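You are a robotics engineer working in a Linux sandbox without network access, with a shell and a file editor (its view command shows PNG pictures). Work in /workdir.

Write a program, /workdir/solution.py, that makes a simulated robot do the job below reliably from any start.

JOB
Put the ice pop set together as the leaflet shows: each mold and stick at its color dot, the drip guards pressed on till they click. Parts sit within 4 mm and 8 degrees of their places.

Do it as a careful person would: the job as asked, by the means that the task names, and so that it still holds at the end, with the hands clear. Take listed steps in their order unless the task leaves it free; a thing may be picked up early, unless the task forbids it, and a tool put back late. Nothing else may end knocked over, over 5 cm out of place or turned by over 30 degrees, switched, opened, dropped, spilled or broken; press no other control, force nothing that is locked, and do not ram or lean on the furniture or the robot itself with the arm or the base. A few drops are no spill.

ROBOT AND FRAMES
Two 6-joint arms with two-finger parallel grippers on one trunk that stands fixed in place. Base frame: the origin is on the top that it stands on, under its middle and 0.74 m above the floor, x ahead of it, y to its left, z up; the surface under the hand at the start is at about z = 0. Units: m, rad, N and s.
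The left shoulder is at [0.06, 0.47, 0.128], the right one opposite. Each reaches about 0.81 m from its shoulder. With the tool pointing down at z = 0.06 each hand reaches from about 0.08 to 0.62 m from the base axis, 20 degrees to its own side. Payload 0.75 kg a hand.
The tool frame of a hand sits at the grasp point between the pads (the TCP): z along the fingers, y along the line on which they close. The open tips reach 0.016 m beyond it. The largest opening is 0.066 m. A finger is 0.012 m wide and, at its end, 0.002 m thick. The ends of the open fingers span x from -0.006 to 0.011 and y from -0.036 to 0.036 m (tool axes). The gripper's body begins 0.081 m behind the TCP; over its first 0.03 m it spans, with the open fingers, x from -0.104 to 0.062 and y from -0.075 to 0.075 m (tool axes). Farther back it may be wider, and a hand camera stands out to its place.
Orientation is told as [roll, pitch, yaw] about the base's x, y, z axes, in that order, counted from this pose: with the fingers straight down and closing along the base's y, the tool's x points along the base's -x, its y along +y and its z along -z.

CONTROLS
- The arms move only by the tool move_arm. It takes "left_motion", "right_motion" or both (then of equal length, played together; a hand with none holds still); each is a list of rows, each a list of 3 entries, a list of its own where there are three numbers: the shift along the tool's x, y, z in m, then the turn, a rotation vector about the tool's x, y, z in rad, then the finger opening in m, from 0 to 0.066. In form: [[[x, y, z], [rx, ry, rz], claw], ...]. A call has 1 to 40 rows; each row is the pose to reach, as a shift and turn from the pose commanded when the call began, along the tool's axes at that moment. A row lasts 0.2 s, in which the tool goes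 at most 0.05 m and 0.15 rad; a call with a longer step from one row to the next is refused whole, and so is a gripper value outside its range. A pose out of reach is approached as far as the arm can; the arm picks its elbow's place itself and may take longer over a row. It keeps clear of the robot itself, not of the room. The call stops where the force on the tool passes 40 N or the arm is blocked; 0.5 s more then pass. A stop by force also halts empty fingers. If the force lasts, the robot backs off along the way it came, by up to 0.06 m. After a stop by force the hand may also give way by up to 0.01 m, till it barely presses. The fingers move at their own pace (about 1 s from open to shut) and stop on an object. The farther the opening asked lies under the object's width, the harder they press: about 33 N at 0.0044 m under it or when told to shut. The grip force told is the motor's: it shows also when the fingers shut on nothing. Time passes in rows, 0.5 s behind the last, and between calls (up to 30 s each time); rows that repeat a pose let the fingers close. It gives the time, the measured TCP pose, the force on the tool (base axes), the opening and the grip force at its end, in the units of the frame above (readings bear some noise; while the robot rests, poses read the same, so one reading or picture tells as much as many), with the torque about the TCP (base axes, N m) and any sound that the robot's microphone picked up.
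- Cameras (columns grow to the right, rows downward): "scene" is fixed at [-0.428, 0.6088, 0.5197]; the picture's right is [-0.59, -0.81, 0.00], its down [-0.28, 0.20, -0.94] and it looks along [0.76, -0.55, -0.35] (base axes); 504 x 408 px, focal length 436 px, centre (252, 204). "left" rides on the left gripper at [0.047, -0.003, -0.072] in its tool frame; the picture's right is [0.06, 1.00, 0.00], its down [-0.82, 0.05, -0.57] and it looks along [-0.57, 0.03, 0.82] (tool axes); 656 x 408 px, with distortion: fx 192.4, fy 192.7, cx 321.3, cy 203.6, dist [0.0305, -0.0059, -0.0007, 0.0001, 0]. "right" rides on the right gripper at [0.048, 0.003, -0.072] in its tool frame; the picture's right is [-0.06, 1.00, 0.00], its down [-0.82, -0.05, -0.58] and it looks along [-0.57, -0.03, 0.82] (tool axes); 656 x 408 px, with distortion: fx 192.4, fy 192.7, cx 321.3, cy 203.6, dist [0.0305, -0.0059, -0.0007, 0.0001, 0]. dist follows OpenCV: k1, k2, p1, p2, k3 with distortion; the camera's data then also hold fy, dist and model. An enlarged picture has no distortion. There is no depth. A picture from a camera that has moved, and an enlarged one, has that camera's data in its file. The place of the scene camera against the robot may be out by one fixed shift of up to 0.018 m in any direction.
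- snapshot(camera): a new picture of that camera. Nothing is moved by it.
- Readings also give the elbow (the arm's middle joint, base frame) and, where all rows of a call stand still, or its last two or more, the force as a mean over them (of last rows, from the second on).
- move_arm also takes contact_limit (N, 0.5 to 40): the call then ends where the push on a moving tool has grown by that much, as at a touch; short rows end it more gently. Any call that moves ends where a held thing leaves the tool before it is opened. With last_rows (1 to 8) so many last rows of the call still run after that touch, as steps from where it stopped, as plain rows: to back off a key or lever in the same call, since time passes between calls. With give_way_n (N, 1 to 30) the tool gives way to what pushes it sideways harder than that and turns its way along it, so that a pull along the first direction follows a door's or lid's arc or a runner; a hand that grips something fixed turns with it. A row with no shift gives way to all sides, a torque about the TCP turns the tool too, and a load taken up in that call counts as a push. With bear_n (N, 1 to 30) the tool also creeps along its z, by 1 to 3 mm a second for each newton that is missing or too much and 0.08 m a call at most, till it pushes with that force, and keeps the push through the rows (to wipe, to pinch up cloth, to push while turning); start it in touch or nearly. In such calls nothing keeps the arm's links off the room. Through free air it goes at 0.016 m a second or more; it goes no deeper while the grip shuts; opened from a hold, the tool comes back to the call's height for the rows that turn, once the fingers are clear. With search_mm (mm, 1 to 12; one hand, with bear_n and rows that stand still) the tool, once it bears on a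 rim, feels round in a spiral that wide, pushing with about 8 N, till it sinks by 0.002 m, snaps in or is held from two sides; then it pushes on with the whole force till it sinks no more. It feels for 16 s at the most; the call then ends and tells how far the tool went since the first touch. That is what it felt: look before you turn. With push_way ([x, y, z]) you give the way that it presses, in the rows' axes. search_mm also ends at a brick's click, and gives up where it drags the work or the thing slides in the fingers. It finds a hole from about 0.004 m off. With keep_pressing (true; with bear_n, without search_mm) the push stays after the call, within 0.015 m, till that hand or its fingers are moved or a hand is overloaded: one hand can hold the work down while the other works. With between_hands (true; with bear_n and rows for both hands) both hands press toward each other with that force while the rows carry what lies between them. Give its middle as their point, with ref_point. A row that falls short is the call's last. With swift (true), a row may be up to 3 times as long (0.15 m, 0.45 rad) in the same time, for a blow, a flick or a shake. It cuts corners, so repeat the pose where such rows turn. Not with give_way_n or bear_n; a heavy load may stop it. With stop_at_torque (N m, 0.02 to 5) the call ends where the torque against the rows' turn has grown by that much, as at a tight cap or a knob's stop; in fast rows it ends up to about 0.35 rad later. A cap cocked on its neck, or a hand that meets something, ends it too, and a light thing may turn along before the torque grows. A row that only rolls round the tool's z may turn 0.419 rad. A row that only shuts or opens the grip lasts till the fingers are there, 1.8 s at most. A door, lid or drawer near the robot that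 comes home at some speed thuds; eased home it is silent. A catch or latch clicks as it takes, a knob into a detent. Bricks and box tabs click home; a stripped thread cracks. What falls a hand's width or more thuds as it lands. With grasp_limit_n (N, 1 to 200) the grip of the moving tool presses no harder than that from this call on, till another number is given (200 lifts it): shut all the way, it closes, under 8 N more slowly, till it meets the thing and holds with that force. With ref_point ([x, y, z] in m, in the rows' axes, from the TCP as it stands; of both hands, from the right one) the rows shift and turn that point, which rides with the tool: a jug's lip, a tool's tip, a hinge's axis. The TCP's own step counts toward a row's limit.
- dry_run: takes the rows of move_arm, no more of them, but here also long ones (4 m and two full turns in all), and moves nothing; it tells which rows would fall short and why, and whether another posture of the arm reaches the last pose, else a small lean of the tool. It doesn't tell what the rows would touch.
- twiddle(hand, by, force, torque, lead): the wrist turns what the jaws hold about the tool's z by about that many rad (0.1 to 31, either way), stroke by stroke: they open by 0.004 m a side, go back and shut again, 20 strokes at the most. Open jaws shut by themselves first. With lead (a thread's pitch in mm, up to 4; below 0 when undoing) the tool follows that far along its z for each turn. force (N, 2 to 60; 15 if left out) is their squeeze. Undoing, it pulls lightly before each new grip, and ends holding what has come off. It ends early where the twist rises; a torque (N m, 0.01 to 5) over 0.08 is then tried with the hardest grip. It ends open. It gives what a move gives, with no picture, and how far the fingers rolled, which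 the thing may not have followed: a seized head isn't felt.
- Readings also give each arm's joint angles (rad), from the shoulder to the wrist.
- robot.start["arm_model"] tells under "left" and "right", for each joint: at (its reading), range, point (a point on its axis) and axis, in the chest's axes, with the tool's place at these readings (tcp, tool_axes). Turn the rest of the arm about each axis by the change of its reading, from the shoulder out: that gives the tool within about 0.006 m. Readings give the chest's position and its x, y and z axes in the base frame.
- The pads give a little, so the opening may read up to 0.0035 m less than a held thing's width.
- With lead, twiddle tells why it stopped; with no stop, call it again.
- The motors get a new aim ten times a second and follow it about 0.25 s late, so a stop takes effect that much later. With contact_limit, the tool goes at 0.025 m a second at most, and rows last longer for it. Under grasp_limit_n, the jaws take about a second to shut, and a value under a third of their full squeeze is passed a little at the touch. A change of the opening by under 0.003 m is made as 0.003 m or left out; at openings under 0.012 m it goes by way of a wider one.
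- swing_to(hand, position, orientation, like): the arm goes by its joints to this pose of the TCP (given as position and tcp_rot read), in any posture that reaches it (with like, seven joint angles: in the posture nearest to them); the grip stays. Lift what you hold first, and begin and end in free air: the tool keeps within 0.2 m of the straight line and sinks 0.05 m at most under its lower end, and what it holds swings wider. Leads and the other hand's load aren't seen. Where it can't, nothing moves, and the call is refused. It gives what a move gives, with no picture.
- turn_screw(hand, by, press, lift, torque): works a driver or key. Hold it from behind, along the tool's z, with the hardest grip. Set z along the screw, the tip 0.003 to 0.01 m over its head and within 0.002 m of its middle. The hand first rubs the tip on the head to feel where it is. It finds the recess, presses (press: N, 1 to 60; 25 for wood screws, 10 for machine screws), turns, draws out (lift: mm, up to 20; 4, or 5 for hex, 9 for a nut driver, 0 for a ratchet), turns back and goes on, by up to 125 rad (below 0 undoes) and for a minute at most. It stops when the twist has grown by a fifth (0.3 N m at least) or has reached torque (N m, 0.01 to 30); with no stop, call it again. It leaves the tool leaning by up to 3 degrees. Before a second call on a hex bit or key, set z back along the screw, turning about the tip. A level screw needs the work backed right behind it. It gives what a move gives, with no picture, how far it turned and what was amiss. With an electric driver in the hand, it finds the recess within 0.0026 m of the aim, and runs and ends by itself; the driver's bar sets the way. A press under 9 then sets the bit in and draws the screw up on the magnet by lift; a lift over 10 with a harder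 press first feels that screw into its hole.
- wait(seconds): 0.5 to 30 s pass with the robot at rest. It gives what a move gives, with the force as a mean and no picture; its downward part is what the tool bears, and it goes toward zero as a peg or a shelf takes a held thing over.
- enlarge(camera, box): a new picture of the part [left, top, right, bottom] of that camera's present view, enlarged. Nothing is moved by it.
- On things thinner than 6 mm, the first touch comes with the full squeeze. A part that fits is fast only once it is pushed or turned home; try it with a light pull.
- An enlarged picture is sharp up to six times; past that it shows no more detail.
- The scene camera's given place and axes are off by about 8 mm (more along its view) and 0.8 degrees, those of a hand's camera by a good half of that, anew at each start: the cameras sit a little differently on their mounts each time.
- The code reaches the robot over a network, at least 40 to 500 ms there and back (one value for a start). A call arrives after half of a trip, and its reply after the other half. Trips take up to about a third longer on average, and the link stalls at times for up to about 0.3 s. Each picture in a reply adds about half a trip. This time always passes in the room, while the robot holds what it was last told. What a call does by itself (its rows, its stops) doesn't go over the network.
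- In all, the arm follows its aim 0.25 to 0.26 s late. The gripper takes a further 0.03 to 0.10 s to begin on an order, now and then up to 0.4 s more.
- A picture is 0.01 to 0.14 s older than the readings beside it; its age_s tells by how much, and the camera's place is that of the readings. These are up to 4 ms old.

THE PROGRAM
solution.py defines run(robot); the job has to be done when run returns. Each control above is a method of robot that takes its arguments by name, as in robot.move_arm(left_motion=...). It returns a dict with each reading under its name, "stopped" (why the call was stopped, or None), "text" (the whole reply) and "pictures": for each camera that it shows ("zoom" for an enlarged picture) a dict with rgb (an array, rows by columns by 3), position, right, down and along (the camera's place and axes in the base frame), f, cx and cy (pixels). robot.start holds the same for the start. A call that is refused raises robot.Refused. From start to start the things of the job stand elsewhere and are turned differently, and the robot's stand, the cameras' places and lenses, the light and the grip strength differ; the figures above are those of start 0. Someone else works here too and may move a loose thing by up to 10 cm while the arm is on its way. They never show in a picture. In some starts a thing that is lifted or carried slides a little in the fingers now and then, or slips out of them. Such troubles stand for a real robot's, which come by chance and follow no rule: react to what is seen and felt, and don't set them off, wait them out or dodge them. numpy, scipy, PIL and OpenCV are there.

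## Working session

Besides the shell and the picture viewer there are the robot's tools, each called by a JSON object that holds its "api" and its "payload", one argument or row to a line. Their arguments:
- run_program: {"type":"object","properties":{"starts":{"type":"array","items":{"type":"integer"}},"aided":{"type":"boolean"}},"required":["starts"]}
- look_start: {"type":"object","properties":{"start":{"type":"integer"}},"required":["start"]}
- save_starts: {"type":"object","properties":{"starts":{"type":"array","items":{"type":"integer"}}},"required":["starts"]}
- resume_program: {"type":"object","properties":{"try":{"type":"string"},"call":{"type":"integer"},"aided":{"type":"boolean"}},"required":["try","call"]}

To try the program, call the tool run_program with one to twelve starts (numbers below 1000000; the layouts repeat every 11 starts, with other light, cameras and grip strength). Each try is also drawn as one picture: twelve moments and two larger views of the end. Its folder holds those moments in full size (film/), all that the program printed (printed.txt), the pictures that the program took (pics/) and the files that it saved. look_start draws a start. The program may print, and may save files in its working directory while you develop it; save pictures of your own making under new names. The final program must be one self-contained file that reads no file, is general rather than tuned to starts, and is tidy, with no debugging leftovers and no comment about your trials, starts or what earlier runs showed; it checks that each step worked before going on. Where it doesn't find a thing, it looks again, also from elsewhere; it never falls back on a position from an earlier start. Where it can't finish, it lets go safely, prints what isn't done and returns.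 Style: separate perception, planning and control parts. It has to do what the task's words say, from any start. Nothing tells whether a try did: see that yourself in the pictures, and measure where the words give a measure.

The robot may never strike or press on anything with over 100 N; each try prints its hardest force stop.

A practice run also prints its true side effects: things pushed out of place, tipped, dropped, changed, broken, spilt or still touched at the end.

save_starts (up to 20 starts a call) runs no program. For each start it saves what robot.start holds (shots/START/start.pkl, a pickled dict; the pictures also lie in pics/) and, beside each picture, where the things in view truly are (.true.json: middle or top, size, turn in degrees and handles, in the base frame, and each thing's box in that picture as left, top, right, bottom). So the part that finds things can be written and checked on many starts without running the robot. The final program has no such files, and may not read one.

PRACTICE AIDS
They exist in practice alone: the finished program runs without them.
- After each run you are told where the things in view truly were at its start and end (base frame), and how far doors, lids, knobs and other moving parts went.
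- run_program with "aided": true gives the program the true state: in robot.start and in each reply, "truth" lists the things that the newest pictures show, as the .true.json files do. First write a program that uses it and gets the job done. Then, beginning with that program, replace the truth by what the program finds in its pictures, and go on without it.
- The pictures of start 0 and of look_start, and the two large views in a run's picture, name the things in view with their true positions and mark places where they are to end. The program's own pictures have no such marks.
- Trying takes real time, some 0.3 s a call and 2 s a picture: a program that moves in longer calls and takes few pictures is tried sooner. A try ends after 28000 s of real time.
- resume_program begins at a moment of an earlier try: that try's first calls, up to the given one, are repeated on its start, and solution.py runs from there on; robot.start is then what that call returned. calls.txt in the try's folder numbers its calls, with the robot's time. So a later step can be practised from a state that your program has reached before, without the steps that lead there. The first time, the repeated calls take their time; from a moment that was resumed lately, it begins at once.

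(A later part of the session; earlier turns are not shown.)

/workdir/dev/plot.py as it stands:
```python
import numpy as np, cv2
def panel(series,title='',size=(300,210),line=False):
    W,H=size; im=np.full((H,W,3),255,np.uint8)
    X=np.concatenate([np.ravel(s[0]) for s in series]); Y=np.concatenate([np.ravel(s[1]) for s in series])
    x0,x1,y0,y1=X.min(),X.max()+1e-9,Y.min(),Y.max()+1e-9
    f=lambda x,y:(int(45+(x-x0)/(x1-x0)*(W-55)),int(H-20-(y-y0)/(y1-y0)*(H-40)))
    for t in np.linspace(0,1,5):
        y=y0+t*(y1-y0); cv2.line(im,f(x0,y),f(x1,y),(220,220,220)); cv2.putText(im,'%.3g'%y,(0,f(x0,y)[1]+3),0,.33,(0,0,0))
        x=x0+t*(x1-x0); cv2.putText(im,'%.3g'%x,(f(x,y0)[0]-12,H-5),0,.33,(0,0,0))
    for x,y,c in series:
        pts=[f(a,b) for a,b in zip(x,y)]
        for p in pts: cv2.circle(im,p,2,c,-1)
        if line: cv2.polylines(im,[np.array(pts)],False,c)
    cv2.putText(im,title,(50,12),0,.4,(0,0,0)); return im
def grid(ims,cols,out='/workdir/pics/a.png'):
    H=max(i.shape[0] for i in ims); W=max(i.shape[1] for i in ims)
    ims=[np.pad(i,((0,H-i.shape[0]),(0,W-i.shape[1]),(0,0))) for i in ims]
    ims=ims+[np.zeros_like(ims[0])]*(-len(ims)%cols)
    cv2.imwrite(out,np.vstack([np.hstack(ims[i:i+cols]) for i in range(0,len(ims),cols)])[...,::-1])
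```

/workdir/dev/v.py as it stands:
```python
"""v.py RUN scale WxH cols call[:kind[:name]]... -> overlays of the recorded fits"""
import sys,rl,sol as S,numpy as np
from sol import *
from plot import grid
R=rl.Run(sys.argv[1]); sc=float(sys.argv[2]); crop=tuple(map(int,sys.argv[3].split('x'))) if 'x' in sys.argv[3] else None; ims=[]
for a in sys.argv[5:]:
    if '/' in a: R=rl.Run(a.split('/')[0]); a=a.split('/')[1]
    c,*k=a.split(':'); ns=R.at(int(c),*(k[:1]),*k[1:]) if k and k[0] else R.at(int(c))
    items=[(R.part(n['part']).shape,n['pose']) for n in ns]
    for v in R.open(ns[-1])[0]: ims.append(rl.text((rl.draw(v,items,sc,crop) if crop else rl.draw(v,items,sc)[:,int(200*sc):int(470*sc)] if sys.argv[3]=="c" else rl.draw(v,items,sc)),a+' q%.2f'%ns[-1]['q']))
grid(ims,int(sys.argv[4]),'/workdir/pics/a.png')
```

View /workdir/pics/a.png

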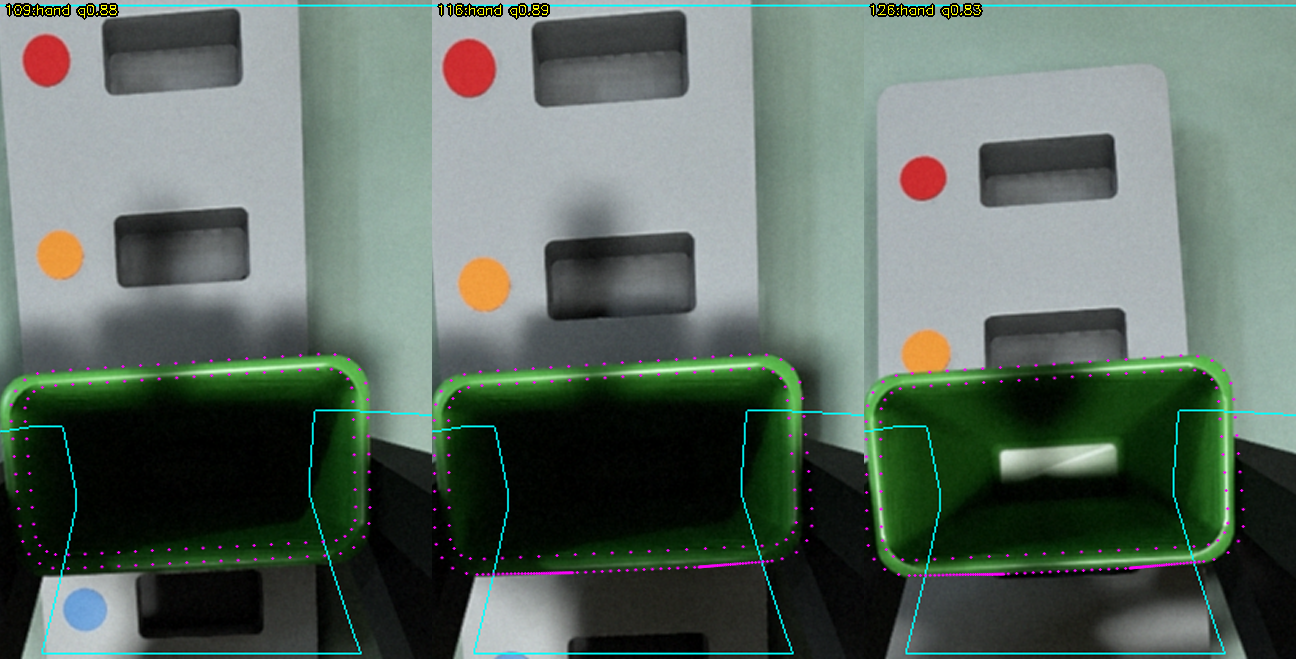

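```bash
cd /workdir/dev; sed -n 330,500p ../src/d_perception.py
```

```text
        return inside.mean(-1) > 0.55

    def guesses(self, supports, count, yaw_step):
        """Poses at rest on these points that agree with the colour, the best first."""
        random, poses = np.random.default_rng(0), []
        for axis, angle in RESTS[self.shape]:
            rest = self.shape.resting(turn(axis, angle * DEG))
            middle = place_points(rest, self.shape.filling).mean(0)
            centres = supports + (0, 0, middle[Z])
            centres = random.permutation(centres[self.share(centres[:, None]) > 0.4])[:count * 8 // len(RESTS[self.shape])]
            yaws = np.arange(0, 360 if angle % 180 or self.shape is STAND else 180, yaw_step) * DEG
            poses.append((shift(*centres.T)[:, None] @ turn(Z, yaws) @ shift(*-middle) @ rest).reshape(-1, 4, 4))
        poses = np.concatenate(poses)
        scores = self.agreement(poses, 16)
        scores[scores > 0.35] *= ~self.clashes(poses[scores > 0.35])
        order = np.argsort(-scores)
        return poses[order[scores[order] > 0.35]]

    def spots(self, supports):
        """The places where such a part may lie, the likeliest first."""
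        centres, spots = self.guesses(supports, 200, 30)[:, :3, 3], []
        while len(centres):
            spots.append(centres[0])
            centres = centres[length(centres[:, :2] - centres[0, :2]) > 0.7 * length(self.shape.half[:2]) + 0.015]
        return spots

    def polish(self, pose):
        """Samples its way to the nearby pose that agrees best with the colour."""
        spread = np.array([0.005, 0.005, 0.003, 0.1, 0.1, 0.15]) * (1, 1, *[self.shape is not STAND] * 3, 1) + 1e-6
        random, mean, width, frame = np.random.default_rng(0), np.zeros(6), spread, shift(*pose[:3, 3])
        for _ in range(5):
            twists = random.normal(mean, width, (120, 6))
            poses = frame @ from_twist(twists) @ invert(frame) @ pose
            sunk = np.maximum(-place_points(poses, self.shape.filling)[..., Z].min(1), 0)
            scores = self.agreement(poses) + self.coverage(poses) - 0.003 * np.square(twists / spread).sum(1) - 10 * sunk
            best = twists[np.argsort(-scores)[:15]]
            mean, width = best.mean(0), 0.8 * best.std(0) + 0.3 * width
        return frame @ from_twist(mean) @ invert(frame) @ pose

    def fit(self, pose, spread=(0.004, 0.004, 0.004, 0.1, 0.1, 0.1), frame=None, reach=5 * MM):
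        """Lays the part on its edges near a pose."""
        fit = fit_edges(self.shape, self.colour, pose, self.views, spread, frame, reach, self.known)
        fit.filled, fit.agreement = self.share(place_points(fit.pose, self.shape.filling), 0.01, 0.03), self.agreement(fit.pose)
        fit.covered = float(self.coverage(fit.pose))
        return fit

    def best_fit(self, pose, spread, frame=None):
        """The better of a fit that stays near a pose and one that looks farther."""
        return max((self.fit(pose, spread, frame, reach) for reach in (2 * MM, 5 * MM)), key=lambda fit: fit.quality)

    def identify(self, supports, spot):
        """The best fit, in whatever way of lying, near a spot."""
        self.sample_patches(spot)
        near = length(supports[:, :2] - spot[:2]) < 0.02 + 0.2 * length(self.shape.half)
        poses, fits = self.guesses(supports[near], 150, 15)[:6000], [Fit(shift(*spot))]
        poses = poses[np.argsort(-self.agreement(poses, 16) - self.coverage(poses, 30))]
        while len(poses) and len(fits) < (5 if self.shape is STAND else 20):
            fits.append(self.fit(self.polish(poses[0])))
            alike = np.einsum("ji,nji->ni", poses[0, :3, :3], poses[:, :3, :3])
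            poses = poses[(alike[:, Z] < 0.93) | ((alike[:, X] if self.shape is STAND else np.abs(alike[:, X])) < 0.9)]
        random = np.random.default_rng(0)
        middle, heights = shift(*self.shape.pieces[0].mean(0)), np.unique(supports[near, Z].round(3))

        def merit(fit):
            afloat = np.abs(place_points(fit.pose, self.shape.corners)[:, Z].min() - heights).min(initial=1)
            return fit.score + 0.1 * np.log(fit.support + 1) - np.clip(30 * afloat - 0.08, 0, 0.2)

        for attempt in range(24 if len(fits) > 1 and self.shape is not STAND else 0):
            fits.sort(key=merit, reverse=True)
            over = middle @ turn(Y, np.pi * (attempt % 4 == 0)) @ invert(middle)
            fits.append(self.fit(fits[attempt % 3].pose @ over @ from_twist(random.normal(0, [0.002] * 3 + [0.12] * 3))))
        return max(fits, key=merit)


def sight_stand(view, guess):
    """The stand in a view whose camera may be some centimetres and degrees from where it is thought to be."""
    finder = Finder(STAND, WHITE, [view])
    fits = [finder.fit(guess @ turn(Z, flip), [0.008] * 3 + [0.04] * 3, view.camera, reach)
            for flip in (0, np.pi) for reach in (0.03, 0.015, 0.006)]
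    best = max(fits, key=lambda fit: fit.quality).pose
    # The slots repeat, so that fit may be off by one or two of them.
    fits = [finder.fit(best @ shift(slots * SLOT_PITCH), [0.01] * 3 + [0.1] * 3, reach=(2 + abs(slots)) * MM) for slots in range(-2, 3)]
    return max(fits, key=lambda fit: fit.quality * fit.support)


def seek_stand(view, supports):
    """The stand anywhere on these points, in one view."""
    finder = Finder(STAND, WHITE, [view])
    fits = [sight_stand(view, finder.identify(supports, spot).pose) for spot in finder.spots(supports)[:2]]
    return max(fits, key=lambda fit: fit.quality, default=Fit(None))


def refit(part, view, known):
    """A part that should be within some millimetres of its pose."""
    finder, flat = Finder(part.shape, part.colour, [view], known), part.shape.settled(part.pose)
    if part.fixed:
        return finder.best_fit(part.pose, (0.003, 0.003, 0.0005, 0.004, 0.004, 0.03))
    if flat is None or part.shape is STICK:
        return finder.best_fit(part.pose, (0.003, 0.003, 0.002, 0.04, 0.04, 0.05))
    return finder.best_fit(flat, (0.003, 0.003, 0.002, 1e-4, 1e-4, 0.05))


def follow_blade(view, stick, pads):
    """A held stick's pose, turned about its handle till it ends where its colour is seen to end; else None."""
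    to_camera, flat = invert(view.camera), np.abs(pads[:3, Y] @ stick.pose[:3, :3]) < 0.7
    handle, blade = place_points(stick.pose, STICK.pieces[0] * flat), STICK.pieces[1] * flat
    rows = view.pixels(place_points(to_camera, handle))[:, Y]
    way = np.sign(view.pixels((to_camera @ stick.pose @ shift(z=-STICK.half[Z]))[:3, 3])[Y] - rows.mean())
    pivot = make_pose(pads[:3, :3], handle[np.argmax(way * rows)])
    poses = pivot @ turn(Y, np.arange(-45, 45, 0.15) * DEG) @ invert(pivot) @ stick.pose
    tips = blade[np.argmax(way * view.pixels(place_points(to_camera @ poses, blade))[..., Y] - 1e4 * (blade[:, Z] > 0), 1)]
    line = view.pixels(place_points(to_camera @ poses, np.linspace(tips * (1, 1, 0) + (0, 0, 0.013), tips, 80, axis=1)))
    clear = (way * line[..., Y] > max(way * rows) + 3) & ((line > 0) & (line < np.array(view.free.shape[::-1]) - 1)).all(-1)
    column, row = np.moveaxis(np.where(clear[..., None], line.round(), 0).astype(int), -1, 0)
    coloured = view.calibration.palette.purity(cv2.GaussianBlur(view.rgb, (0, 0), 0.5)[row, column], stick.colour) > 0.25
    reaches = (np.where(coloured, 1, -2) * clear * length(np.gradient(line, axis=1))).sum(1)
    return poses[np.argmax(reaches)] if reaches.max() > 5 else None


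def foot_shows(view, part, known):
    """Whether a view shows the lower end of a part."""
    eye, shape = view.camera[:3, 3], part.shape
    indices = shape.edges_seen(place_points(invert(part.pose), eye[None])[0])[0]
    foot = place_points(part.pose, shape.points[indices[shape.points[indices, Z] < 0.5 * MM - shape.half[Z]]])
    return bool((view.locate(foot)[2] & ~hidden(eye, foot, known)).any())


def lay_in_hand(finder, pose, pads, turned):
    """Lays a held part on its edges. Unless it has turned, its lean between the pads changes only if its foot shows."""
    view, part = finder.views[0], Part(finder.shape, finder.colour, pose)
    foot = foot_shows(view, part, finder.known)
    lean = 0.08 if turned or part.shape is GUARD else 0.01 if foot and part.shape is MOLD else 1e-4
    fit = finder.best_fit(pose, (0.0015, 0.001, 0.0015, 0.015, lean, 0.015), pads)
    if part.shape is not STICK or not foot:
        return fit
    for _ in range(2):
        pose = follow_blade(view, replace(part, pose=fit.pose), pads)
        if pose is None:
            return Fit(fit.pose)
        tip = (pose @ shift(z=-STICK.half[Z]))[:3, 3]
        x, _, z = (tip - view.camera[:3, 3]) @ pads[:3, :3]
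        along_ray = make_pose(pads[:3, :3], tip) @ turn(Y, np.arctan2(x, z))
        fit = finder.best_fit(pose, (0.0003, 0.0007, 0.001, 0.015, 0.02, 0.015), along_ray)
    return fit


def fit_in_hand(view, part, pads, known):
    """A held part. It can only have slid or turned between the pads, and is taken to have done no more than shows."""
    def merit(fit):
        return fit.quality + 0.15 * np.log(fit.support + 1) + 0.1 * fit.filled + 0.7 * fit.covered

    finder = Finder(part.shape, part.colour, [view.between_fingers()], known)
    if part.colour != WHITE:
        finder.sample_patches(pads[:3, 3])
    best, steps = lay_in_hand(finder, part.pose, pads, False), np.arange(-18, 19, 2) * MM
    for turned in (False,) if part.shape is STICK else (False, True):
        if best.quality > 0.9 and best.covered > 0.99:
            break
        moves = np.column_stack(combinations(steps, steps, np.arange(-96, 97, 6) * DEG if turned else [0.0]))
        poses = pads @ shift(moves[:, 0], 0, moves[:, 1]) @ turn(Y, moves[:, 2]) @ invert(pads) @ part.pose
        scores = finder.share(place_points(poses, part.shape.filling)) + finder.coverage(poses, 60)
        order, fits = np.argsort(5 * length(moves * (1, 1, 0.005)) - scores), []
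        while len(order) and len(fits) < 10:
            fits.append(lay_in_hand(finder, poses[order[0]], pads, turned))
            order = order[length((moves[order] - moves[order[0]]) * (1, 1, 0.03)) > 0.0045]
        if max(map(merit, fits)) > merit(best) + 0.08 + 0.06 * turned:
            best = max(fits, key=merit)
    return best
```

```bash
cd /workdir/dev; cat ../src/f_planning.py
```

```text
# ---------------------------------------------------------------------------------------------------------------------
# Planning
# ---------------------------------------------------------------------------------------------------------------------

AMPLE = 0.03  # a gap that counts as plenty
TIGHTNESS = MM * np.array([-3, 0, 0.5, 5, 15]), (7, 3, 1.2, 0.2, 0)  # gaps and their costs; below zero they eat into margins
OVER_PARTS = 0.145  # a height that clears whatever part stands on the table
APPROACH = 0.045  # the straight stretch before a grip and after a release
HOVER = 0.014  # the height over its entry from which a part goes straight down
PAD = shift(0.003, 0, 0.008)  # the middle of the pads in the tool's frame
TIPS = shift(0.0035, 0, 0.016)
PRESS_OPENING = 0.01
DRAW = 0.03  # how far a wedged mold is drawn along the table
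OPEN_HAND = hand_spheres(WIDEST)
HAND_HULL = OPEN_HAND[(OPEN_HAND[:, Z] < -0.075) | (np.abs(OPEN_HAND[:, Y]) > 0.034), :3]


def lowest_point(tools, spheres):
    return (tools[..., Z, :3] @ spheres[:, :3].T - spheres[:, 3]).min(-1) + tools[..., Z, 3]


@dataclass
class Record:
    """The postures that one arm has failed to take."""
    barred: list = field(default_factory=list)  # it was stopped short of them
    unreached: list = field(default_factory=list)  # no way led to them


class Surroundings:
    """What one arm has to keep clear of. Its hand, with what that holds, is given as spheres in the tool's frame."""

    def __init__(self, calibration, blocks, ground, record):
        self.calibration, self.ground = calibration, ground
        self.barred, self.unreached = np.reshape(record.barred, (-1, 6)), np.reshape(record.unreached, (-1, 6))
        self.blocks = FIXED_BLOCKS + list(blocks)

    def block_gaps(self, points, radii, blocks=None):
        """For each row of spheres the least gap to the table or a block, up to what counts as ample."""
        radii = np.broadcast_to(radii, points.shape[:-1]).ravel()
        flat = points.reshape(-1, 3)
        gaps = np.minimum(flat[:, Z] - radii, AMPLE) if blocks is None else np.full(len(flat), AMPLE)
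        lowest = np.argsort(flat[:, Z])
        x, y, z = flat[lowest].T.copy()
        for block in blocks or self.blocks:
            centre, extent = block.pose[:3, 3], np.abs(block.pose[:3, :3]) @ block.half + radii.max(initial=0) + AMPLE
            below = slice(np.searchsorted(z, centre[Z] + extent[Z]))
            near = lowest[below][(np.abs(x[below] - centre[X]) < extent[X]) & (np.abs(y[below] - centre[Y]) < extent[Y])]
            gaps[near] = np.minimum(gaps[near], block.distance(flat[near]) - radii[near])
        return gaps.reshape(points.shape[:-1]).min(-1)

    def clearance(self, joints, spheres):
        """The least gap of arm and hand in each of these postures."""
        gaps = [np.zeros(0)]
        for first in range(0, joints.size // 6, 500):
            batch = joints.reshape(-1, 6)[first:first + 500]
            _, upper, fore, _, _, _, tool = self.calibration.links(batch)
            arm = np.concatenate([place_points(upper, np.linspace((0, 0, 0.2), (0, 0, 0.3), 3)),
                                  place_points(fore, np.linspace((0, 0, 0), (FOREARM, 0, 0), 8))], 1)
            hand = place_points(tool, spheres[:, :3])
            body = place_points(invert(fore) @ tool, BODY_POINTS[BODY_POINTS[:, Z] > -0.14])
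            body[..., X] -= np.clip(body[..., X], 0, FOREARM)
            gaps.append(np.min([self.block_gaps(hand, spheres[:, 3]), self.block_gaps(arm, 0.045),
                                self.block_gaps(place_points(tool_pose(self.calibration.side, batch), HAND_HULL), 0.0, KEEP_OUT),
                                (self.ground.gaps(hand) - spheres[:, 3]).min(-1), 2 * (length(body).min(-1) - 0.035)], 0))
        from_barred = length(joints[..., None, :] - self.barred).min(-1, initial=np.inf)
        return np.minimum(np.concatenate(gaps).reshape(joints.shape[:-1]), 0.1 * (from_barred - 0.15))

    def postures(self, tools, gap):
        """The joint angles for those of the tool poses that the open hand can take, high over the parts."""
        joints = self.calibration.joints(tools[lowest_point(tools, OPEN_HAND) > OVER_PARTS])
        joints = joints[joint_room(joints) > 0.1]
        return joints[self.clearance(joints, OPEN_HAND) > gap]

    def drawbacks(self, way, spheres, costs):
        """Adds to the costs how awkward it is to visit these tool poses in turn; infinite where it cannot be done."""
        tools = np.stack(np.broadcast_arrays(*way), -3)
        lean = np.arccos(np.clip(-tools[..., 0, Z, Z], -1, 1))
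        costs = np.where(lean < 70 * DEG, costs + 0.6 * lean, np.inf)
        able = np.isfinite(costs)
        joints = self.calibration.joints(tools[able])
        room = joint_room(joints).min(-1)
        fine = (room > 0.05) & (np.ptp(joints, axis=1).max(-1) < 1.2) & (lowest_point(tools[able][:, 0], spheres) > 0)
        gaps = np.full(len(joints), -AMPLE)
        gaps[fine] = self.clearance(joints[fine], spheres).min(-1)
        snags = (np.abs(joints[:, :1, :3] - self.unreached[:, :3]).max(-1, initial=0) < 0.4).sum(1)
        costs[able] += snags + np.interp(gaps, *TIGHTNESS, left=np.inf) + 3 * np.maximum(0.3 - room, 0)
        return costs

    def route(self, start, goal, spheres):
        """Joint angles that lead from one posture to another and keep clear, by way of a third if need be; else None."""
        path = self.arch(start, goal, spheres, 80)
        if path is None:
            stops = high_postures(self)
            for stop in stops[np.argsort(length(stops - start) + length(stops - goal))][:60:4]:
                legs = [self.arch(start, stop, spheres, 12), self.arch(stop, goal, spheres, 12)]
                if legs[0] is not None and legs[1] is not None:
                    return np.vstack(legs)
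        return path

    def arch(self, start, goal, spheres, attempts):
        """An arch of joint angles between two postures that keeps clear, and over the parts if it can; else None."""
        ends = np.array([start, goal])
        tools = self.calibration.tool(ends)
        motion = jacobian(self.calibration.side, ends) * np.array([1, 1, 1, 0.15, 0.15, 0.15])[:, None]
        spread = np.swapaxes(motion, 1, 2) @ np.linalg.inv(motion @ np.swapaxes(motion, 1, 2) + 0.002 * np.eye(6))
        share = np.linspace(0, 1, 14 + int(np.abs(goal - start).max() / 0.06))[:, None]
        end_gaps, end_heights = self.clearance(ends, spheres) - 2 * MM, lowest_point(tools, spheres) - 0.01
        wanted = np.minimum((end_gaps + 0.05 * np.hstack([share, 1 - share])).min(1), 0.02)
        random, options = np.random.default_rng(0), []
        for attempt in range(attempts):
            rise = np.zeros((2, 6))
            rise[:, Z] = 0.04 * attempt if attempt < 8 else random.uniform(0, 0.35, 2)
            if attempt >= 8:
                rise[:, :2] = random.normal(0, 0.0014 * attempt, (2, 2))
            inner = np.clip(ends + (spread @ rise[..., None])[..., 0], JOINT_LOW + 0.03, JOINT_HIGH - 0.03)
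            path = ((1 - share) ** 3 * start + 3 * share * (1 - share) ** 2 * inner[0]
                    + 3 * share ** 2 * (1 - share) * inner[1] + share ** 3 * goal)
            along, gaps = self.calibration.tool(path), self.clearance(path, spheres)
            heights = np.minimum((end_heights + 0.7 * length(along[:, None, :2, 3] - tools[:, :2, 3])).min(1), OVER_PARTS)
            if gaps.min() > min(0, *end_gaps) and joint_room(path).min() > min(0, *joint_room(ends) - 0.05):
                options.append((max(0, *wanted - gaps) + 0.2 * max(0, *heights - lowest_point(along, spheres)), path))
            if options and min(flaw for flaw, _ in options) <= 2e-4 * max(attempt - 7, 0):
                break
        return min(options, key=lambda option: option[0])[1] if options else None


def arm_blocks(calibration, joints):
    """An arm at rest as obstacles for the other one."""
    shoulder, upper, fore, _, wrist, _, tool = calibration.links(joints)
    bend = (upper @ shift(0, 0, UPPER_ARM[Z] + 0.03))[:3, 3]
    return [Block.rod(shoulder[:3, 3], bend, 0.06), Block.rod(fore[:3, 3], wrist[:3, 3], 0.06),
            Block(tool @ shift(-0.028, 0, -0.115), (0.11, 0.1, 0.14))]


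def high_postures(around):
    """Postures with the hand pointing down from over everything, spread over the arm's half of the table."""
    outward = np.sign(SHOULDER[around.calibration.side][Y])
    x, y, roll = combinations(np.arange(-0.2, 0.55, 0.075), outward * np.arange(0, 0.7, 0.075), np.arange(8) * 45 * DEG)
    return around.postures(shift(x, y, TALLEST + 0.045) @ turn(Z, roll) @ POINTING_DOWN, 0.02)


def home_posture(around):
    """Where an arm waits out of the way of the other."""
    postures = high_postures(around)
    aside = length(around.calibration.tool(postures)[:, :2, 3] - SHOULDER[around.calibration.side][:2] - (0.2, 0))
    return postures[np.argmin(aside + 0.02 * np.abs(postures[:, 5]))]


def survey_postures(around, present, sample, views, focus):
    """The postures whose views add much to the views so far, the best first; a sample view tells what they show."""
    cells = CELLS[::5, ::5][around.ground.inward[::5, ::5] > -0.08]
    reaches = {side: length(cells[:, :2] - SHOULDER[side][:2]) for side in SIDES}
    reach = reaches[around.calibration.side]
    cells = cells[(reach > 0.11) & (reach < 0.65) & (reach <= np.min(list(reaches.values()), 0))]
    times = sum((cells_shown(view, cells) for view in views), np.zeros(len(cells)))
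    worth = np.maximum(1 - 0.65 * times, 0) * (5 * CELL) ** 2
    if focus is not None:
        worth *= 1 + 10 * np.exp(-(length(cells[:, :2] - focus[:2]) / 0.15) ** 2)
    postures = high_postures(around)
    gains = cells_shown(sample, place_points(sample.camera @ invert(around.calibration.camera(postures)), cells)) @ worth
    order = np.argsort(-gains / (3 + np.abs(postures - present).max(1)))
    return postures[order[gains[order] > 0.008]]


def viewing_postures(around, target, distances):
    """Postures all round that have a point in that part of the hand camera's picture which the fingers leave free."""
    distance, lean, heading, roll = combinations(distances, np.array([0, 20, 38, 52]) * DEG, np.arange(8) * 45 * DEG,
                                                 np.arange(12) * 30 * DEG)
    tools = (shift(*target) @ turn(Z, heading) @ turn(Y, lean) @ turn(Z, roll - heading) @ POINTING_DOWN
             @ shift(-0.03, 0, -distance))
    return around.postures(tools[(lean > 0) | (heading == 0)], 0.02)


def calibration_postures(around, stand, count):
    """The postures whose views of the stand together tell the most about the arm's errors."""
    postures = viewing_postures(around, stand[:3, 3], (0.17, 0.23, 0.29))
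    slopes = around.calibration.sensitivity(postures, stand) / Sighting.NOISE[:, None]
    gains, chosen = np.swapaxes(slopes, 1, 2) @ slopes, []
    information = np.diag(np.r_[Calibration.SPREAD, 0.01, 0.01, 0.05] ** -2.0)
    for _ in range(min(count, len(postures))):
        best = np.argmax(np.linalg.slogdet(information + gains)[1])
        information, gains[best] = information + gains[best], 0
        chosen.append(postures[best])
    return chosen


def inspection_postures(around, present, spot, views):
    """Postures with a close and free view of a spot from another side than these views, the best first."""
    postures = viewing_postures(around, spot, max(OVER_PARTS + 0.02 - spot[Z], 0.1) + np.array([0, 0.035, 0.07]))
    if not len(postures):
        return postures
    rays = around.calibration.camera(postures)[:, :3, 3] - spot
    blocked = around.block_gaps(spot + rays[:, None] * np.linspace(0.2, 1, 12)[:, None], 0.0) < 0.01
    alike = sum(unit(rays) @ unit(view.camera[:3, 3] - spot) > np.cos(30 * DEG) for view in views)
    return postures[np.argsort(0.3 * np.abs(postures - present).max(1) + 6 * length(rays) + 2 * blocked + 3 * alike)]


def grasps_of(shape):
    """For each of the two ways across a part: its width, tool poses in its frame, and their costs."""
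    step, sets = STEPS[shape], []
    height, aside, setback, lean, flip = combinations(step.grips, step.asides, step.setbacks, np.array(step.leans) * DEG, (0, np.pi))
    blocks, (least, most, drawback) = Part(shape, WHITE, np.eye(4)).blocks(), step.good_leans
    lean_costs = drawback * ((lean < least * DEG) | (lean > most * DEG))
    for across, heading, cost in ((X, np.pi / 2, 0.0), (Y, 0.0, step.wide_cost)):
        poses = (turn(Z, heading + flip) @ shift(aside * shape.half[1 - across], 0, height) @ turn(Y, -lean)
                 @ POINTING_DOWN @ invert(PAD) @ shift(z=-setback))
        body = place_points(poses, BODY_POINTS).reshape(-1, 3)
        tips = place_points(poses @ TIPS, np.outer((-0.005, 0, 0.005), (1, 0, 0))).reshape(-1, 3)
        body_gap, tip_gap = [np.min([block.distance(points) for block in blocks], 0).reshape(len(poses), -1).min(1)
                             for points in (body, tips)]
        free = (body_gap > 0.012) & ((tip_gap < -0.0028) | (setback < 0.004))
        costs = cost + np.abs(aside) + 50 * setback + 20 * (step.grips[0] - height) + lean_costs
        sets.append((2 * shape.half[across], poses[free], costs[free]))
    return sets


GRASPS = {shape: grasps_of(shape) for shape in STEPS}


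def hooks():
    """Poses of the open tool in a mold's frame with one fingertip in its mouth, and the ways in which they draw it."""
    lean, heading, sign = combinations(np.array([0, -30, 30, -38, 38, -45, 45]) * DEG, (np.pi / 2, -np.pi / 2), (-1, 1))
    beside = shift(0.0025 * np.sign(lean), sign * (WIDEST / 2 + 0.003), MOLD.half[Z])
    poses = turn(Z, heading) @ beside @ turn(Y, lean) @ POINTING_DOWN @ shift(z=0.008) @ invert(TIPS)
    return poses, shift(y=sign * DRAW)


def centred(grasp, planned):
    """A grasp as the closing fingers leave it: what it differs from the planned one stays only along the pads."""
    return planned @ PAD @ from_twist(to_twist(invert(planned @ PAD) @ grasp @ PAD) * (1, 0, 1, 0, 1, 0)) @ invert(PAD)


def opening_for(width):
    return min(width + 0.012, WIDEST)


def lookout(shape, depth, tool):
    """The tool's pose from which the camera shows both the held part and where it is to go."""
    aside, above = STEPS[shape].lookout
    return shift(z=depth + above) @ tool @ shift(-aside)


@dataclass
class Place:
    """Where a part can be let go: on a base at a slot or, without a base, on the table."""
    offset: np.ndarray
    base: Part = None
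    depth: float = 0.0
    drop: float = 0.0

    @property
    def pose(self):
        return self.offset if self.base is None else self.base.pose @ self.offset


@dataclass
class Transfer:
    """A part's way toward a slot in one hand: straight there, or to a rest on the table."""
    part: Part
    slot: int
    side: str
    width: float
    grasp: np.ndarray
    rest: Place
    cost: float
    attempts: int = 0


class Planner:
    """Chooses arms, grips and places."""
    EASY, FAIR = 3.0, 7.0  # the costs up to which no detour, and no further detour, is sought
    DETOUR = 1.0
    DEAD_END = 20.0  # the cost of a rest from which no single transfer leads on

    def __init__(self, scene, calibrations, records):
        self.scene, self.calibrations, self.records, self.homes = scene, calibrations, records, {}
        self.random, self.troubles = np.random.default_rng(0), 0

    def surroundings(self, side, *without, other_joints=None):
        other = SIDES[1 - SIDES.index(side)]
        other_arm = arm_blocks(self.calibrations[other], self.homes[other] if other_joints is None else other_joints)
        return Surroundings(self.calibrations[side], self.scene.blocks(*without) + other_arm, self.scene.ground, self.records[side])

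    def whim(self, costs):
        """Varies the costs after troubles, so that the same thing is not tried over and over."""
        return costs + self.random.uniform(0, 0.3 * min(self.troubles, 4), np.shape(costs))

    def seats(self, shape, slot):
        step, base = STEPS[shape], self.scene.seated(STEPS[shape].base, slot)
        return [Place(seat_on_base(shape, slot) @ shift(z=drop) @ turn(Z, flip), base, step.depth - drop, drop)
                for drop in step.drops for flip in (0, np.pi) if base]

    def rests(self, shape, near, way):
        axis, angle = way
        return [Place(shift(*spot) @ turn(Z, heading * DEG) @ shape.resting(turn(axis, angle * DEG)))
                for spot in self.scene.free_spots(near, 8) for heading in range(0, 360, 30)]

    def pick_costs(self, side, part, poses, width, grasps, costs):
        """The costs of gripping a part in each of the poses (rows) with each of the grasps (columns)."""
        tools = poses[:, None] @ grasps
        way = [tools, tools @ shift(z=-APPROACH), shift(z=STEPS[part.shape].lift) @ tools]
        return self.surroundings(side, part).drawbacks(way, hand_spheres(opening_for(width)), costs)

    def put_costs(self, side, part, places, width, grasps, costs):
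        """The costs of setting a part down in each of the places (rows) with each of the grasps (columns)."""
        tools = np.array([place.pose for place in places])[:, None] @ grasps
        depths, drops = np.array([[(place.depth, place.drop)] for place in places]).transpose(2, 0, 1)
        way = [tools, tools @ shift(z=-APPROACH), shift(z=depths + HOVER) @ tools, lookout(part.shape, depths, tools)]
        return self.surroundings(side, part).drawbacks(way, hand_spheres(opening_for(width)), costs + 40 * drops)

    def legs(self, part, slot):
        """For each arm and way across the part: the grasps with their costs where it lies and at its seat."""
        for side, (width, grasps, costs) in itertools.product(SIDES, GRASPS[part.shape]):
            yield (side, width, grasps, self.pick_costs(side, part, part.pose[None], width, grasps, self.whim(costs))[0],
                   self.put_costs(side, part, self.seats(part.shape, slot), width, grasps, costs).min(0))

    def direct(self, part, slot):
        options = []
        for side, width, grasps, pick, put in self.legs(part, slot):
            best = np.argmin(pick + put)
            options.append(Transfer(part, slot, side, width, grasps[best], None, pick[best] + put[best]))
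        return min(options, key=lambda option: option.cost)

    def detour(self, part, slot):
        """The first half of the best way by a rest on the table."""
        legs, options = list(self.legs(part, slot)), []
        for way in STEPS[part.shape].rests:
            rests = self.rests(part.shape, (part.pose[:3, 3] + self.scene.seat(part.shape, slot)[:3, 3]) / 2, way)
            if not rests or any(option.cost < self.FAIR for option in options):
                break
            poses = np.array([rest.pose for rest in rests])
            onward = self.DEAD_END - poses[:, Z, Z]
            for side, width, grasps, _, put in legs:
                best = np.argsort(put)[:16]
                onward = np.minimum(onward, self.pick_costs(side, part, poses, width, grasps[best], put[best]).min(1))
            for side, width, grasps, pick, _ in legs:
                best = np.argsort(pick)[:40]
                costs = self.put_costs(side, part, rests, width, grasps[best], pick[best] + self.DETOUR + onward[:, None])
                row, column = np.unravel_index(np.argmin(costs), costs.shape)
                options.append(Transfer(part, slot, side, width, grasps[best[column]], rests[row], costs[row, column]))
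        return options

    def next_transfer(self, shape):
        """The most awkward of the easy transfers, as it would only get harder; failing that the best of all, or None."""
        tasks = [[(part, slot) for part in self.scene.parts
                  if part.shape is shape and part.colour == self.scene.colour(shape, slot) and not part.fixed]
                 for slot in self.scene.open_seats(shape)]
        options = [min((self.direct(*task) for task in choices), key=lambda option: option.cost)
                   for choices in tasks if choices]
        if any(option.cost < self.EASY for option in options):
            return max((option for option in options if option.cost < self.EASY), key=lambda option: option.cost)
        for task in itertools.chain(*tasks):
            options += self.detour(*task)
            if min(option.cost for option in options) < self.FAIR:
                break
        return min((option for option in options if np.isfinite(option.cost)), key=lambda option: option.cost, default=None)

    def place_for(self, transfer, seat_allowed):
        """The best place for a held part, as it sits in the hand: its seat, the planned rest or any other; or None."""
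        part = transfer.part
        choices = [self.seats(part.shape, transfer.slot)] if seat_allowed and transfer.rest is None else []
        choices += [[transfer.rest]] if transfer.rest else []
        choices = itertools.chain(choices, (self.rests(part.shape, self.scene.stand.pose[:3, 3], way)
                                            for way in STEPS[part.shape].rests))
        for places in filter(None, choices):
            costs = self.put_costs(transfer.side, part, places, transfer.width, transfer.grasp[None], 0.0)[:, 0]
            if np.isfinite(costs.min()):
                return places[np.argmin(costs)]
        return None

    def draw_out(self, mold):
        """For a mold that cannot be gripped where it lies: an arm, a hook and the way to draw it out; else None."""
        if mold.pose[Z, 3] > 0.03 or any(np.isfinite(self.pick_costs(side, mold, mold.pose[None], *grasps)).any()
                                         for side in SIDES for grasps in GRASPS[MOLD]):
            return None
        poses, draws = hooks()
        tools = mold.pose @ poses
        drawn = place_points(tools @ draws @ draws @ invert(tools) @ mold.pose, MOLD.filling)
        options = []
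        for side in SIDES:
            around = self.surroundings(side, mold)
            free = (around.block_gaps(drawn, 0.0, around.blocks) > -0.003) & (np.abs(tools[:, Z, Y]) < 0.2)
            costs = around.drawbacks([tools, tools @ shift(z=-APPROACH)], OPEN_HAND, self.whim(np.where(free, 0, np.inf)))
            costs = around.drawbacks([tools @ draws, tools @ draws @ shift(z=-APPROACH)], hand_spheres(PRESS_OPENING), costs)
            options.append((costs.min(), side, poses[np.argmin(costs)], draws[np.argmin(costs)]))
        cost, *plan = min(options, key=lambda option: option[0])
        return plan if np.isfinite(cost) else None

    def press(self, guard, handy):
        """An arm and a pose of its tool in the guard's frame with the fingertips on the guard's floor, or None."""
        heading, lean = combinations(np.arange(4) * np.pi / 2, np.array([0, -12, 12, -24, 24]) * DEG)
        poses = (shift(z=TRAY_FLOOR + 0.0065 * np.abs(np.sin(lean))) @ turn(Z, heading) @ turn(Y, lean)
                 @ POINTING_DOWN @ invert(TIPS))
        way = [guard.pose @ poses, shift(z=APPROACH) @ guard.pose @ poses]
        costs = np.array([self.surroundings(side, guard).drawbacks(way, hand_spheres(PRESS_OPENING),
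                                                                   self.whim(np.abs(lean) + 0.4 * (side != handy)))
                          for side in SIDES])
        side, best = np.unravel_index(np.argmin(costs), costs.shape)
        return (SIDES[side], poses[best]) if np.isfinite(costs.min()) else None
```

```bash
cd /workdir/dev; tr(){ awk -v a=$2 -v b=$3 '{ if ($2 ~ /^#/) c=substr($2,2)+0; if (c>=a && c<=b) print }' ../runs/025_start$1/trace.txt | cut -c1-140; }; tr 10 528 572; python t90.py 025_start10 536 552
```

```text
1142 #531   in hand q0.91 f0.90 a0.45 c0.99 n51 d -0.1 -0.4 0.1 deg -0.0 0.2 0.4 
1147 #534   refit stand q0.83 f0.96 a0.43 c1.00 n121 d -0.2 -0.3 1.3 deg 0.5 -0.2 -0.1 
1147 #534   refit red stick q0.85 f0.97 a0.49 c1.00 n37 d -0.6 0.5 -0.6 deg -0.0 -0.0 0.3 
1147 #534 plan orange stick slot 1 right w10 grasp-tilt 30 cost 1.2  
1153 #536   refit orange stick q0.92 f0.88 a0.66 c1.00 n65 d 0.5 -1.0 -1.3 deg 2.4 -0.4 0.1 
1170 #544   in hand q0.77 f0.94 a0.69 c0.99 n93 d 0.1 0.8 -1.0 deg -1.2 -0.7 -0.6 
1170 #544   refit stand q0.74 f0.92 a0.22 c1.00 n60 d -0.1 0.5 0.1 deg -0.0 -0.0 -0.7 
1170 #544   refit drip guard q0.66 f0.99 a0.68 c1.00 n106 d 0.9 -0.7 -0.2 deg -0.0 0.1 1.0 
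1182 #551   in hand q0.83 f0.93 a0.65 c0.98 n91 d 0.4 0.2 0.2 deg 0.0 -0.4 0.6 
1182 #551   refit stand q0.80 f0.94 a0.29 c1.00 n63 d 2.7 0.3 0.2 deg 0.0 -0.0 -1.3 
1182 #551   refit drip guard q0.50 f0.96 a0.71 c1.00 n99 d 3.7 -0.1 0.3 deg 0.0 -0.0 -0.0 
Trouble: the drip guard is not where it was.
1201 #561 identify drip guard at 246 -70 103: 251 -69 96 tilt 0 q0.90 f0.98 a0.65 c0.99 n379 views 2 (3.8s)
1201 #561 plan drip guard slot 1 right w58 grasp-tilt 0 cost 2.5  
1216 #563   refit drip guard q0.90 f0.99 a0.68 c1.00 n183 d -0.1 -0.4 0.4 deg -0.2 -0.1 0.1 
1229 #571   in hand q0.90 f0.95 a0.59 c1.00 n292 d 0.0 -0.1 -0.0 deg 0.8 0.1 -0.2 
1229 #571   refit stand q0.51 f0.94 a0.48 c1.00 n69 d -0.8 1.2 -0.2 deg 0.0 -0.1 -2.0 
1229 #571   refit orange mold q0.37 f0.05 a0.00 c1.00 n43 d 0.5 0.1 0.3 deg -0.0 -0.0 1.0 
Trouble: the stand is not where it was.
#544 LOOK q0.77 est c [247.  -64.2 178.6] tilt 1.6 | truth [246. -63. 180.] tilt 2 yaw 37 | est-true part [ 1.  -1.2 -1.4] base [ 2.1 -2.4 -0.2] grasp y.x 1.00 lean 29
#545 move rows 6 foot [ 0.1 -0.3  4.9] ang [ 0.1 -0.1  1.2] F [1. 2. 4.] open 8.8
#546 move rows 5 foot [ 0.2 -0.3  3. ] ang [-0.2  0.   1.4] F [ 8. 11.  4.] open 8.8
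#547 move rows 5 foot [ 0.4  0.5 -0.1] ang [-0.1  0.3  1.4] F [7. 7. 1.] open 8.8
#548 move rows 5 foot [ 0.2 -0.4 -4.9] ang [0.1 0.  1.2] F [1. 4. 4.] open 8.8
#549 move rows 5 foot [ 0.5  0.2 -4.2] ang [0.  0.2 1. ] F [ 8. 11.  2.] open 8.8
#550 move rows 5 foot [-0.1 -0.5 -5.8] ang [-0.   0.1  1.2] F [1. 1. 4.] open 8.8
#551 LOOK q0.83 est c [252.2 -70.2 155.2] tilt 0.4 | truth [252. -68. 156.] tilt 1 yaw 40 | est-true part [ 0.2 -2.2 -0.8] base [ 2.2 -2.3  0.3] grasp y.x 1.00 lean 29
#552 move rows 7 foot [-1.  -0.8  4.4] ang [-0.1 -0.4  0.8] F [ 1.  2. -5.] open 8.8
```

```bash
cd /workdir/dev; cat > tr.sh <<'E'
#!/bin/bash
# tr.sh RUN from to [grep -v pattern]
awk -v a=$2 -v b=$3 '{ if ($2 ~ /^#/) c=substr($2,2)+0; if (c>=a && c<=b) print }' ../runs/$1/trace.txt | grep -Ev "${4:-XXXX}" | cut -c1-140
E
chmod +x tr.sh; ./tr.sh 025_start14 385 480 "refit stand"
```

```text
 877 #388   in hand q0.80 f0.73 a0.39 c0.96 n44 d -0.2 -1.3 -1.0 deg -0.0 0.3 -0.2 
 882 #391   refit orange stick q0.64 f0.89 a0.43 c1.00 n27 d 0.3 0.6 -0.1 deg -0.0 0.0 2.3 
 882 #391 plan red stick slot 0 right w10 grasp-tilt 20 cost 0.8  
 887 #393   refit red stick q0.85 f0.88 a0.65 c1.00 n57 d 0.2 -0.4 -2.8 deg 3.1 0.3 -2.0 
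 904 #401   in hand q0.81 f0.97 a0.70 c0.98 n93 d -0.5 1.0 2.1 deg -0.3 0.6 -1.4 
 904 #401   refit drip guard q0.64 f0.99 a0.71 c1.00 n143 d -0.1 0.9 -0.0 deg -0.1 0.0 0.2 
 913 #407   in hand q0.77 f0.97 a0.66 c0.97 n81 d 0.0 -0.1 -0.1 deg 0.0 -0.2 0.0 
 913 #407   refit drip guard q0.68 f0.99 a0.58 c1.00 n146 d -0.1 -0.1 0.1 deg -0.1 -0.0 -0.0 
 922 #411   in hand q0.84 f0.94 a0.33 c0.94 n43 d -0.7 6.7 -6.6 deg -0.0 0.5 0.2 
Trouble: the red stick does not sit right.
 930 #415   in hand q0.78 f0.98 a0.71 c0.97 n89 d 0.7 -6.6 6.6 deg -0.1 -1.0 -0.3 
 930 #415   refit drip guard q0.62 f0.99 a0.76 c1.00 n133 d -0.4 0.0 -0.3 deg -0.0 -0.0 0.6 
 934 #418   in hand q0.77 f0.97 a0.70 c0.96 n89 d -0.0 -0.1 -0.1 deg 0.1 -0.1 -0.3 
 934 #418   refit drip guard q0.65 f0.99 a0.71 c1.00 n149 d -0.0 0.1 -0.3 deg -0.2 -0.0 -0.1 
 945 #425   in hand q0.79 f0.97 a0.66 c0.99 n81 d -0.0 0.2 0.1 deg 0.0 -0.0 0.4 
 945 #425   refit drip guard q0.72 f0.99 a0.57 c1.00 n151 d -0.0 0.1 -0.1 deg -0.2 0.0 0.1 
 954 #429   in hand q0.81 f0.88 a0.32 c1.00 n42 d -0.6 10.3 -1.7 deg -0.0 0.7 0.2 
Trouble: the red stick does not sit right.
 962 #433   in hand q0.80 f0.98 a0.71 c0.97 n91 d 0.7 -10.4 1.5 deg 0.0 -0.8 -0.3 
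 962 #433   refit drip guard q0.56 f0.99 a0.75 c1.00 n115 d 0.7 -0.5 -0.1 deg -0.0 0.0 -0.2 
 980 #442 identify red stick at 297 -93 11: 307 -89 5 tilt 89 q0.72 f1.00 a0.86 c0.94 n184 views 2 (3.3s)
 980 #442 plan blue stick slot 3 right w10 grasp-tilt 20 cost 0.9  
 993 #444   refit blue stick q0.86 f0.88 a0.65 c1.00 n54 d -0.2 0.6 -1.4 deg 1.3 0.3 -1.7 
1009 #452   in hand q0.71 f0.88 a0.64 c1.00 n79 d -0.2 -0.8 2.5 deg -2.9 0.2 -1.2 
1009 #452   refit drip guard q0.69 f0.99 a0.70 c1.00 n158 d -0.6 -0.2 -0.6 deg -0.2 0.0 0.6 
1017 #457   in hand q0.82 f0.89 a0.61 c0.99 n81 d -0.1 -0.3 -2.7 deg -0.0 0.2 -0.1 
1017 #457   refit drip guard q0.65 f0.99 a0.54 c1.00 n138 d -0.2 0.2 -0.5 deg -0.3 0.1 0.1 
1025 #461   in hand q0.91 f0.77 a0.36 c1.00 n50 d -0.4 0.3 -0.1 deg -0.0 0.3 0.2 
1030 #464   refit blue stick q0.79 f0.86 a0.34 c1.00 n33 d 1.0 0.0 -0.1 deg 0.0 0.0 1.8 
1030 #464 plan green stick slot 2 right w10 grasp-tilt 12 cost 0.6  
1034 #466   refit green stick q0.86 f0.83 a0.61 c1.00 n54 d -2.5 0.3 -0.8 deg -0.6 1.6 -2.5 
1050 #474   in hand q0.77 f0.88 a0.62 c0.98 n82 d 0.3 -0.3 0.4 deg -0.1 -0.1 -0.7 
1050 #474   refit drip guard q0.49 f0.99 a0.49 c1.00 n109 d -0.3 0.9 -0.4 deg 0.0 0.0 0.1 
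Trouble: the drip guard is not where it was.
```

```bash
cd /workdir/dev; python v.py 025_start14 1.3 c 4 407:hand 411:hand 429:hand 474:refit 025_start10/544:refit 025_start10/551:refit 025_start14/433:refit 025_start14/391:refit
```

```text
(no output)
```

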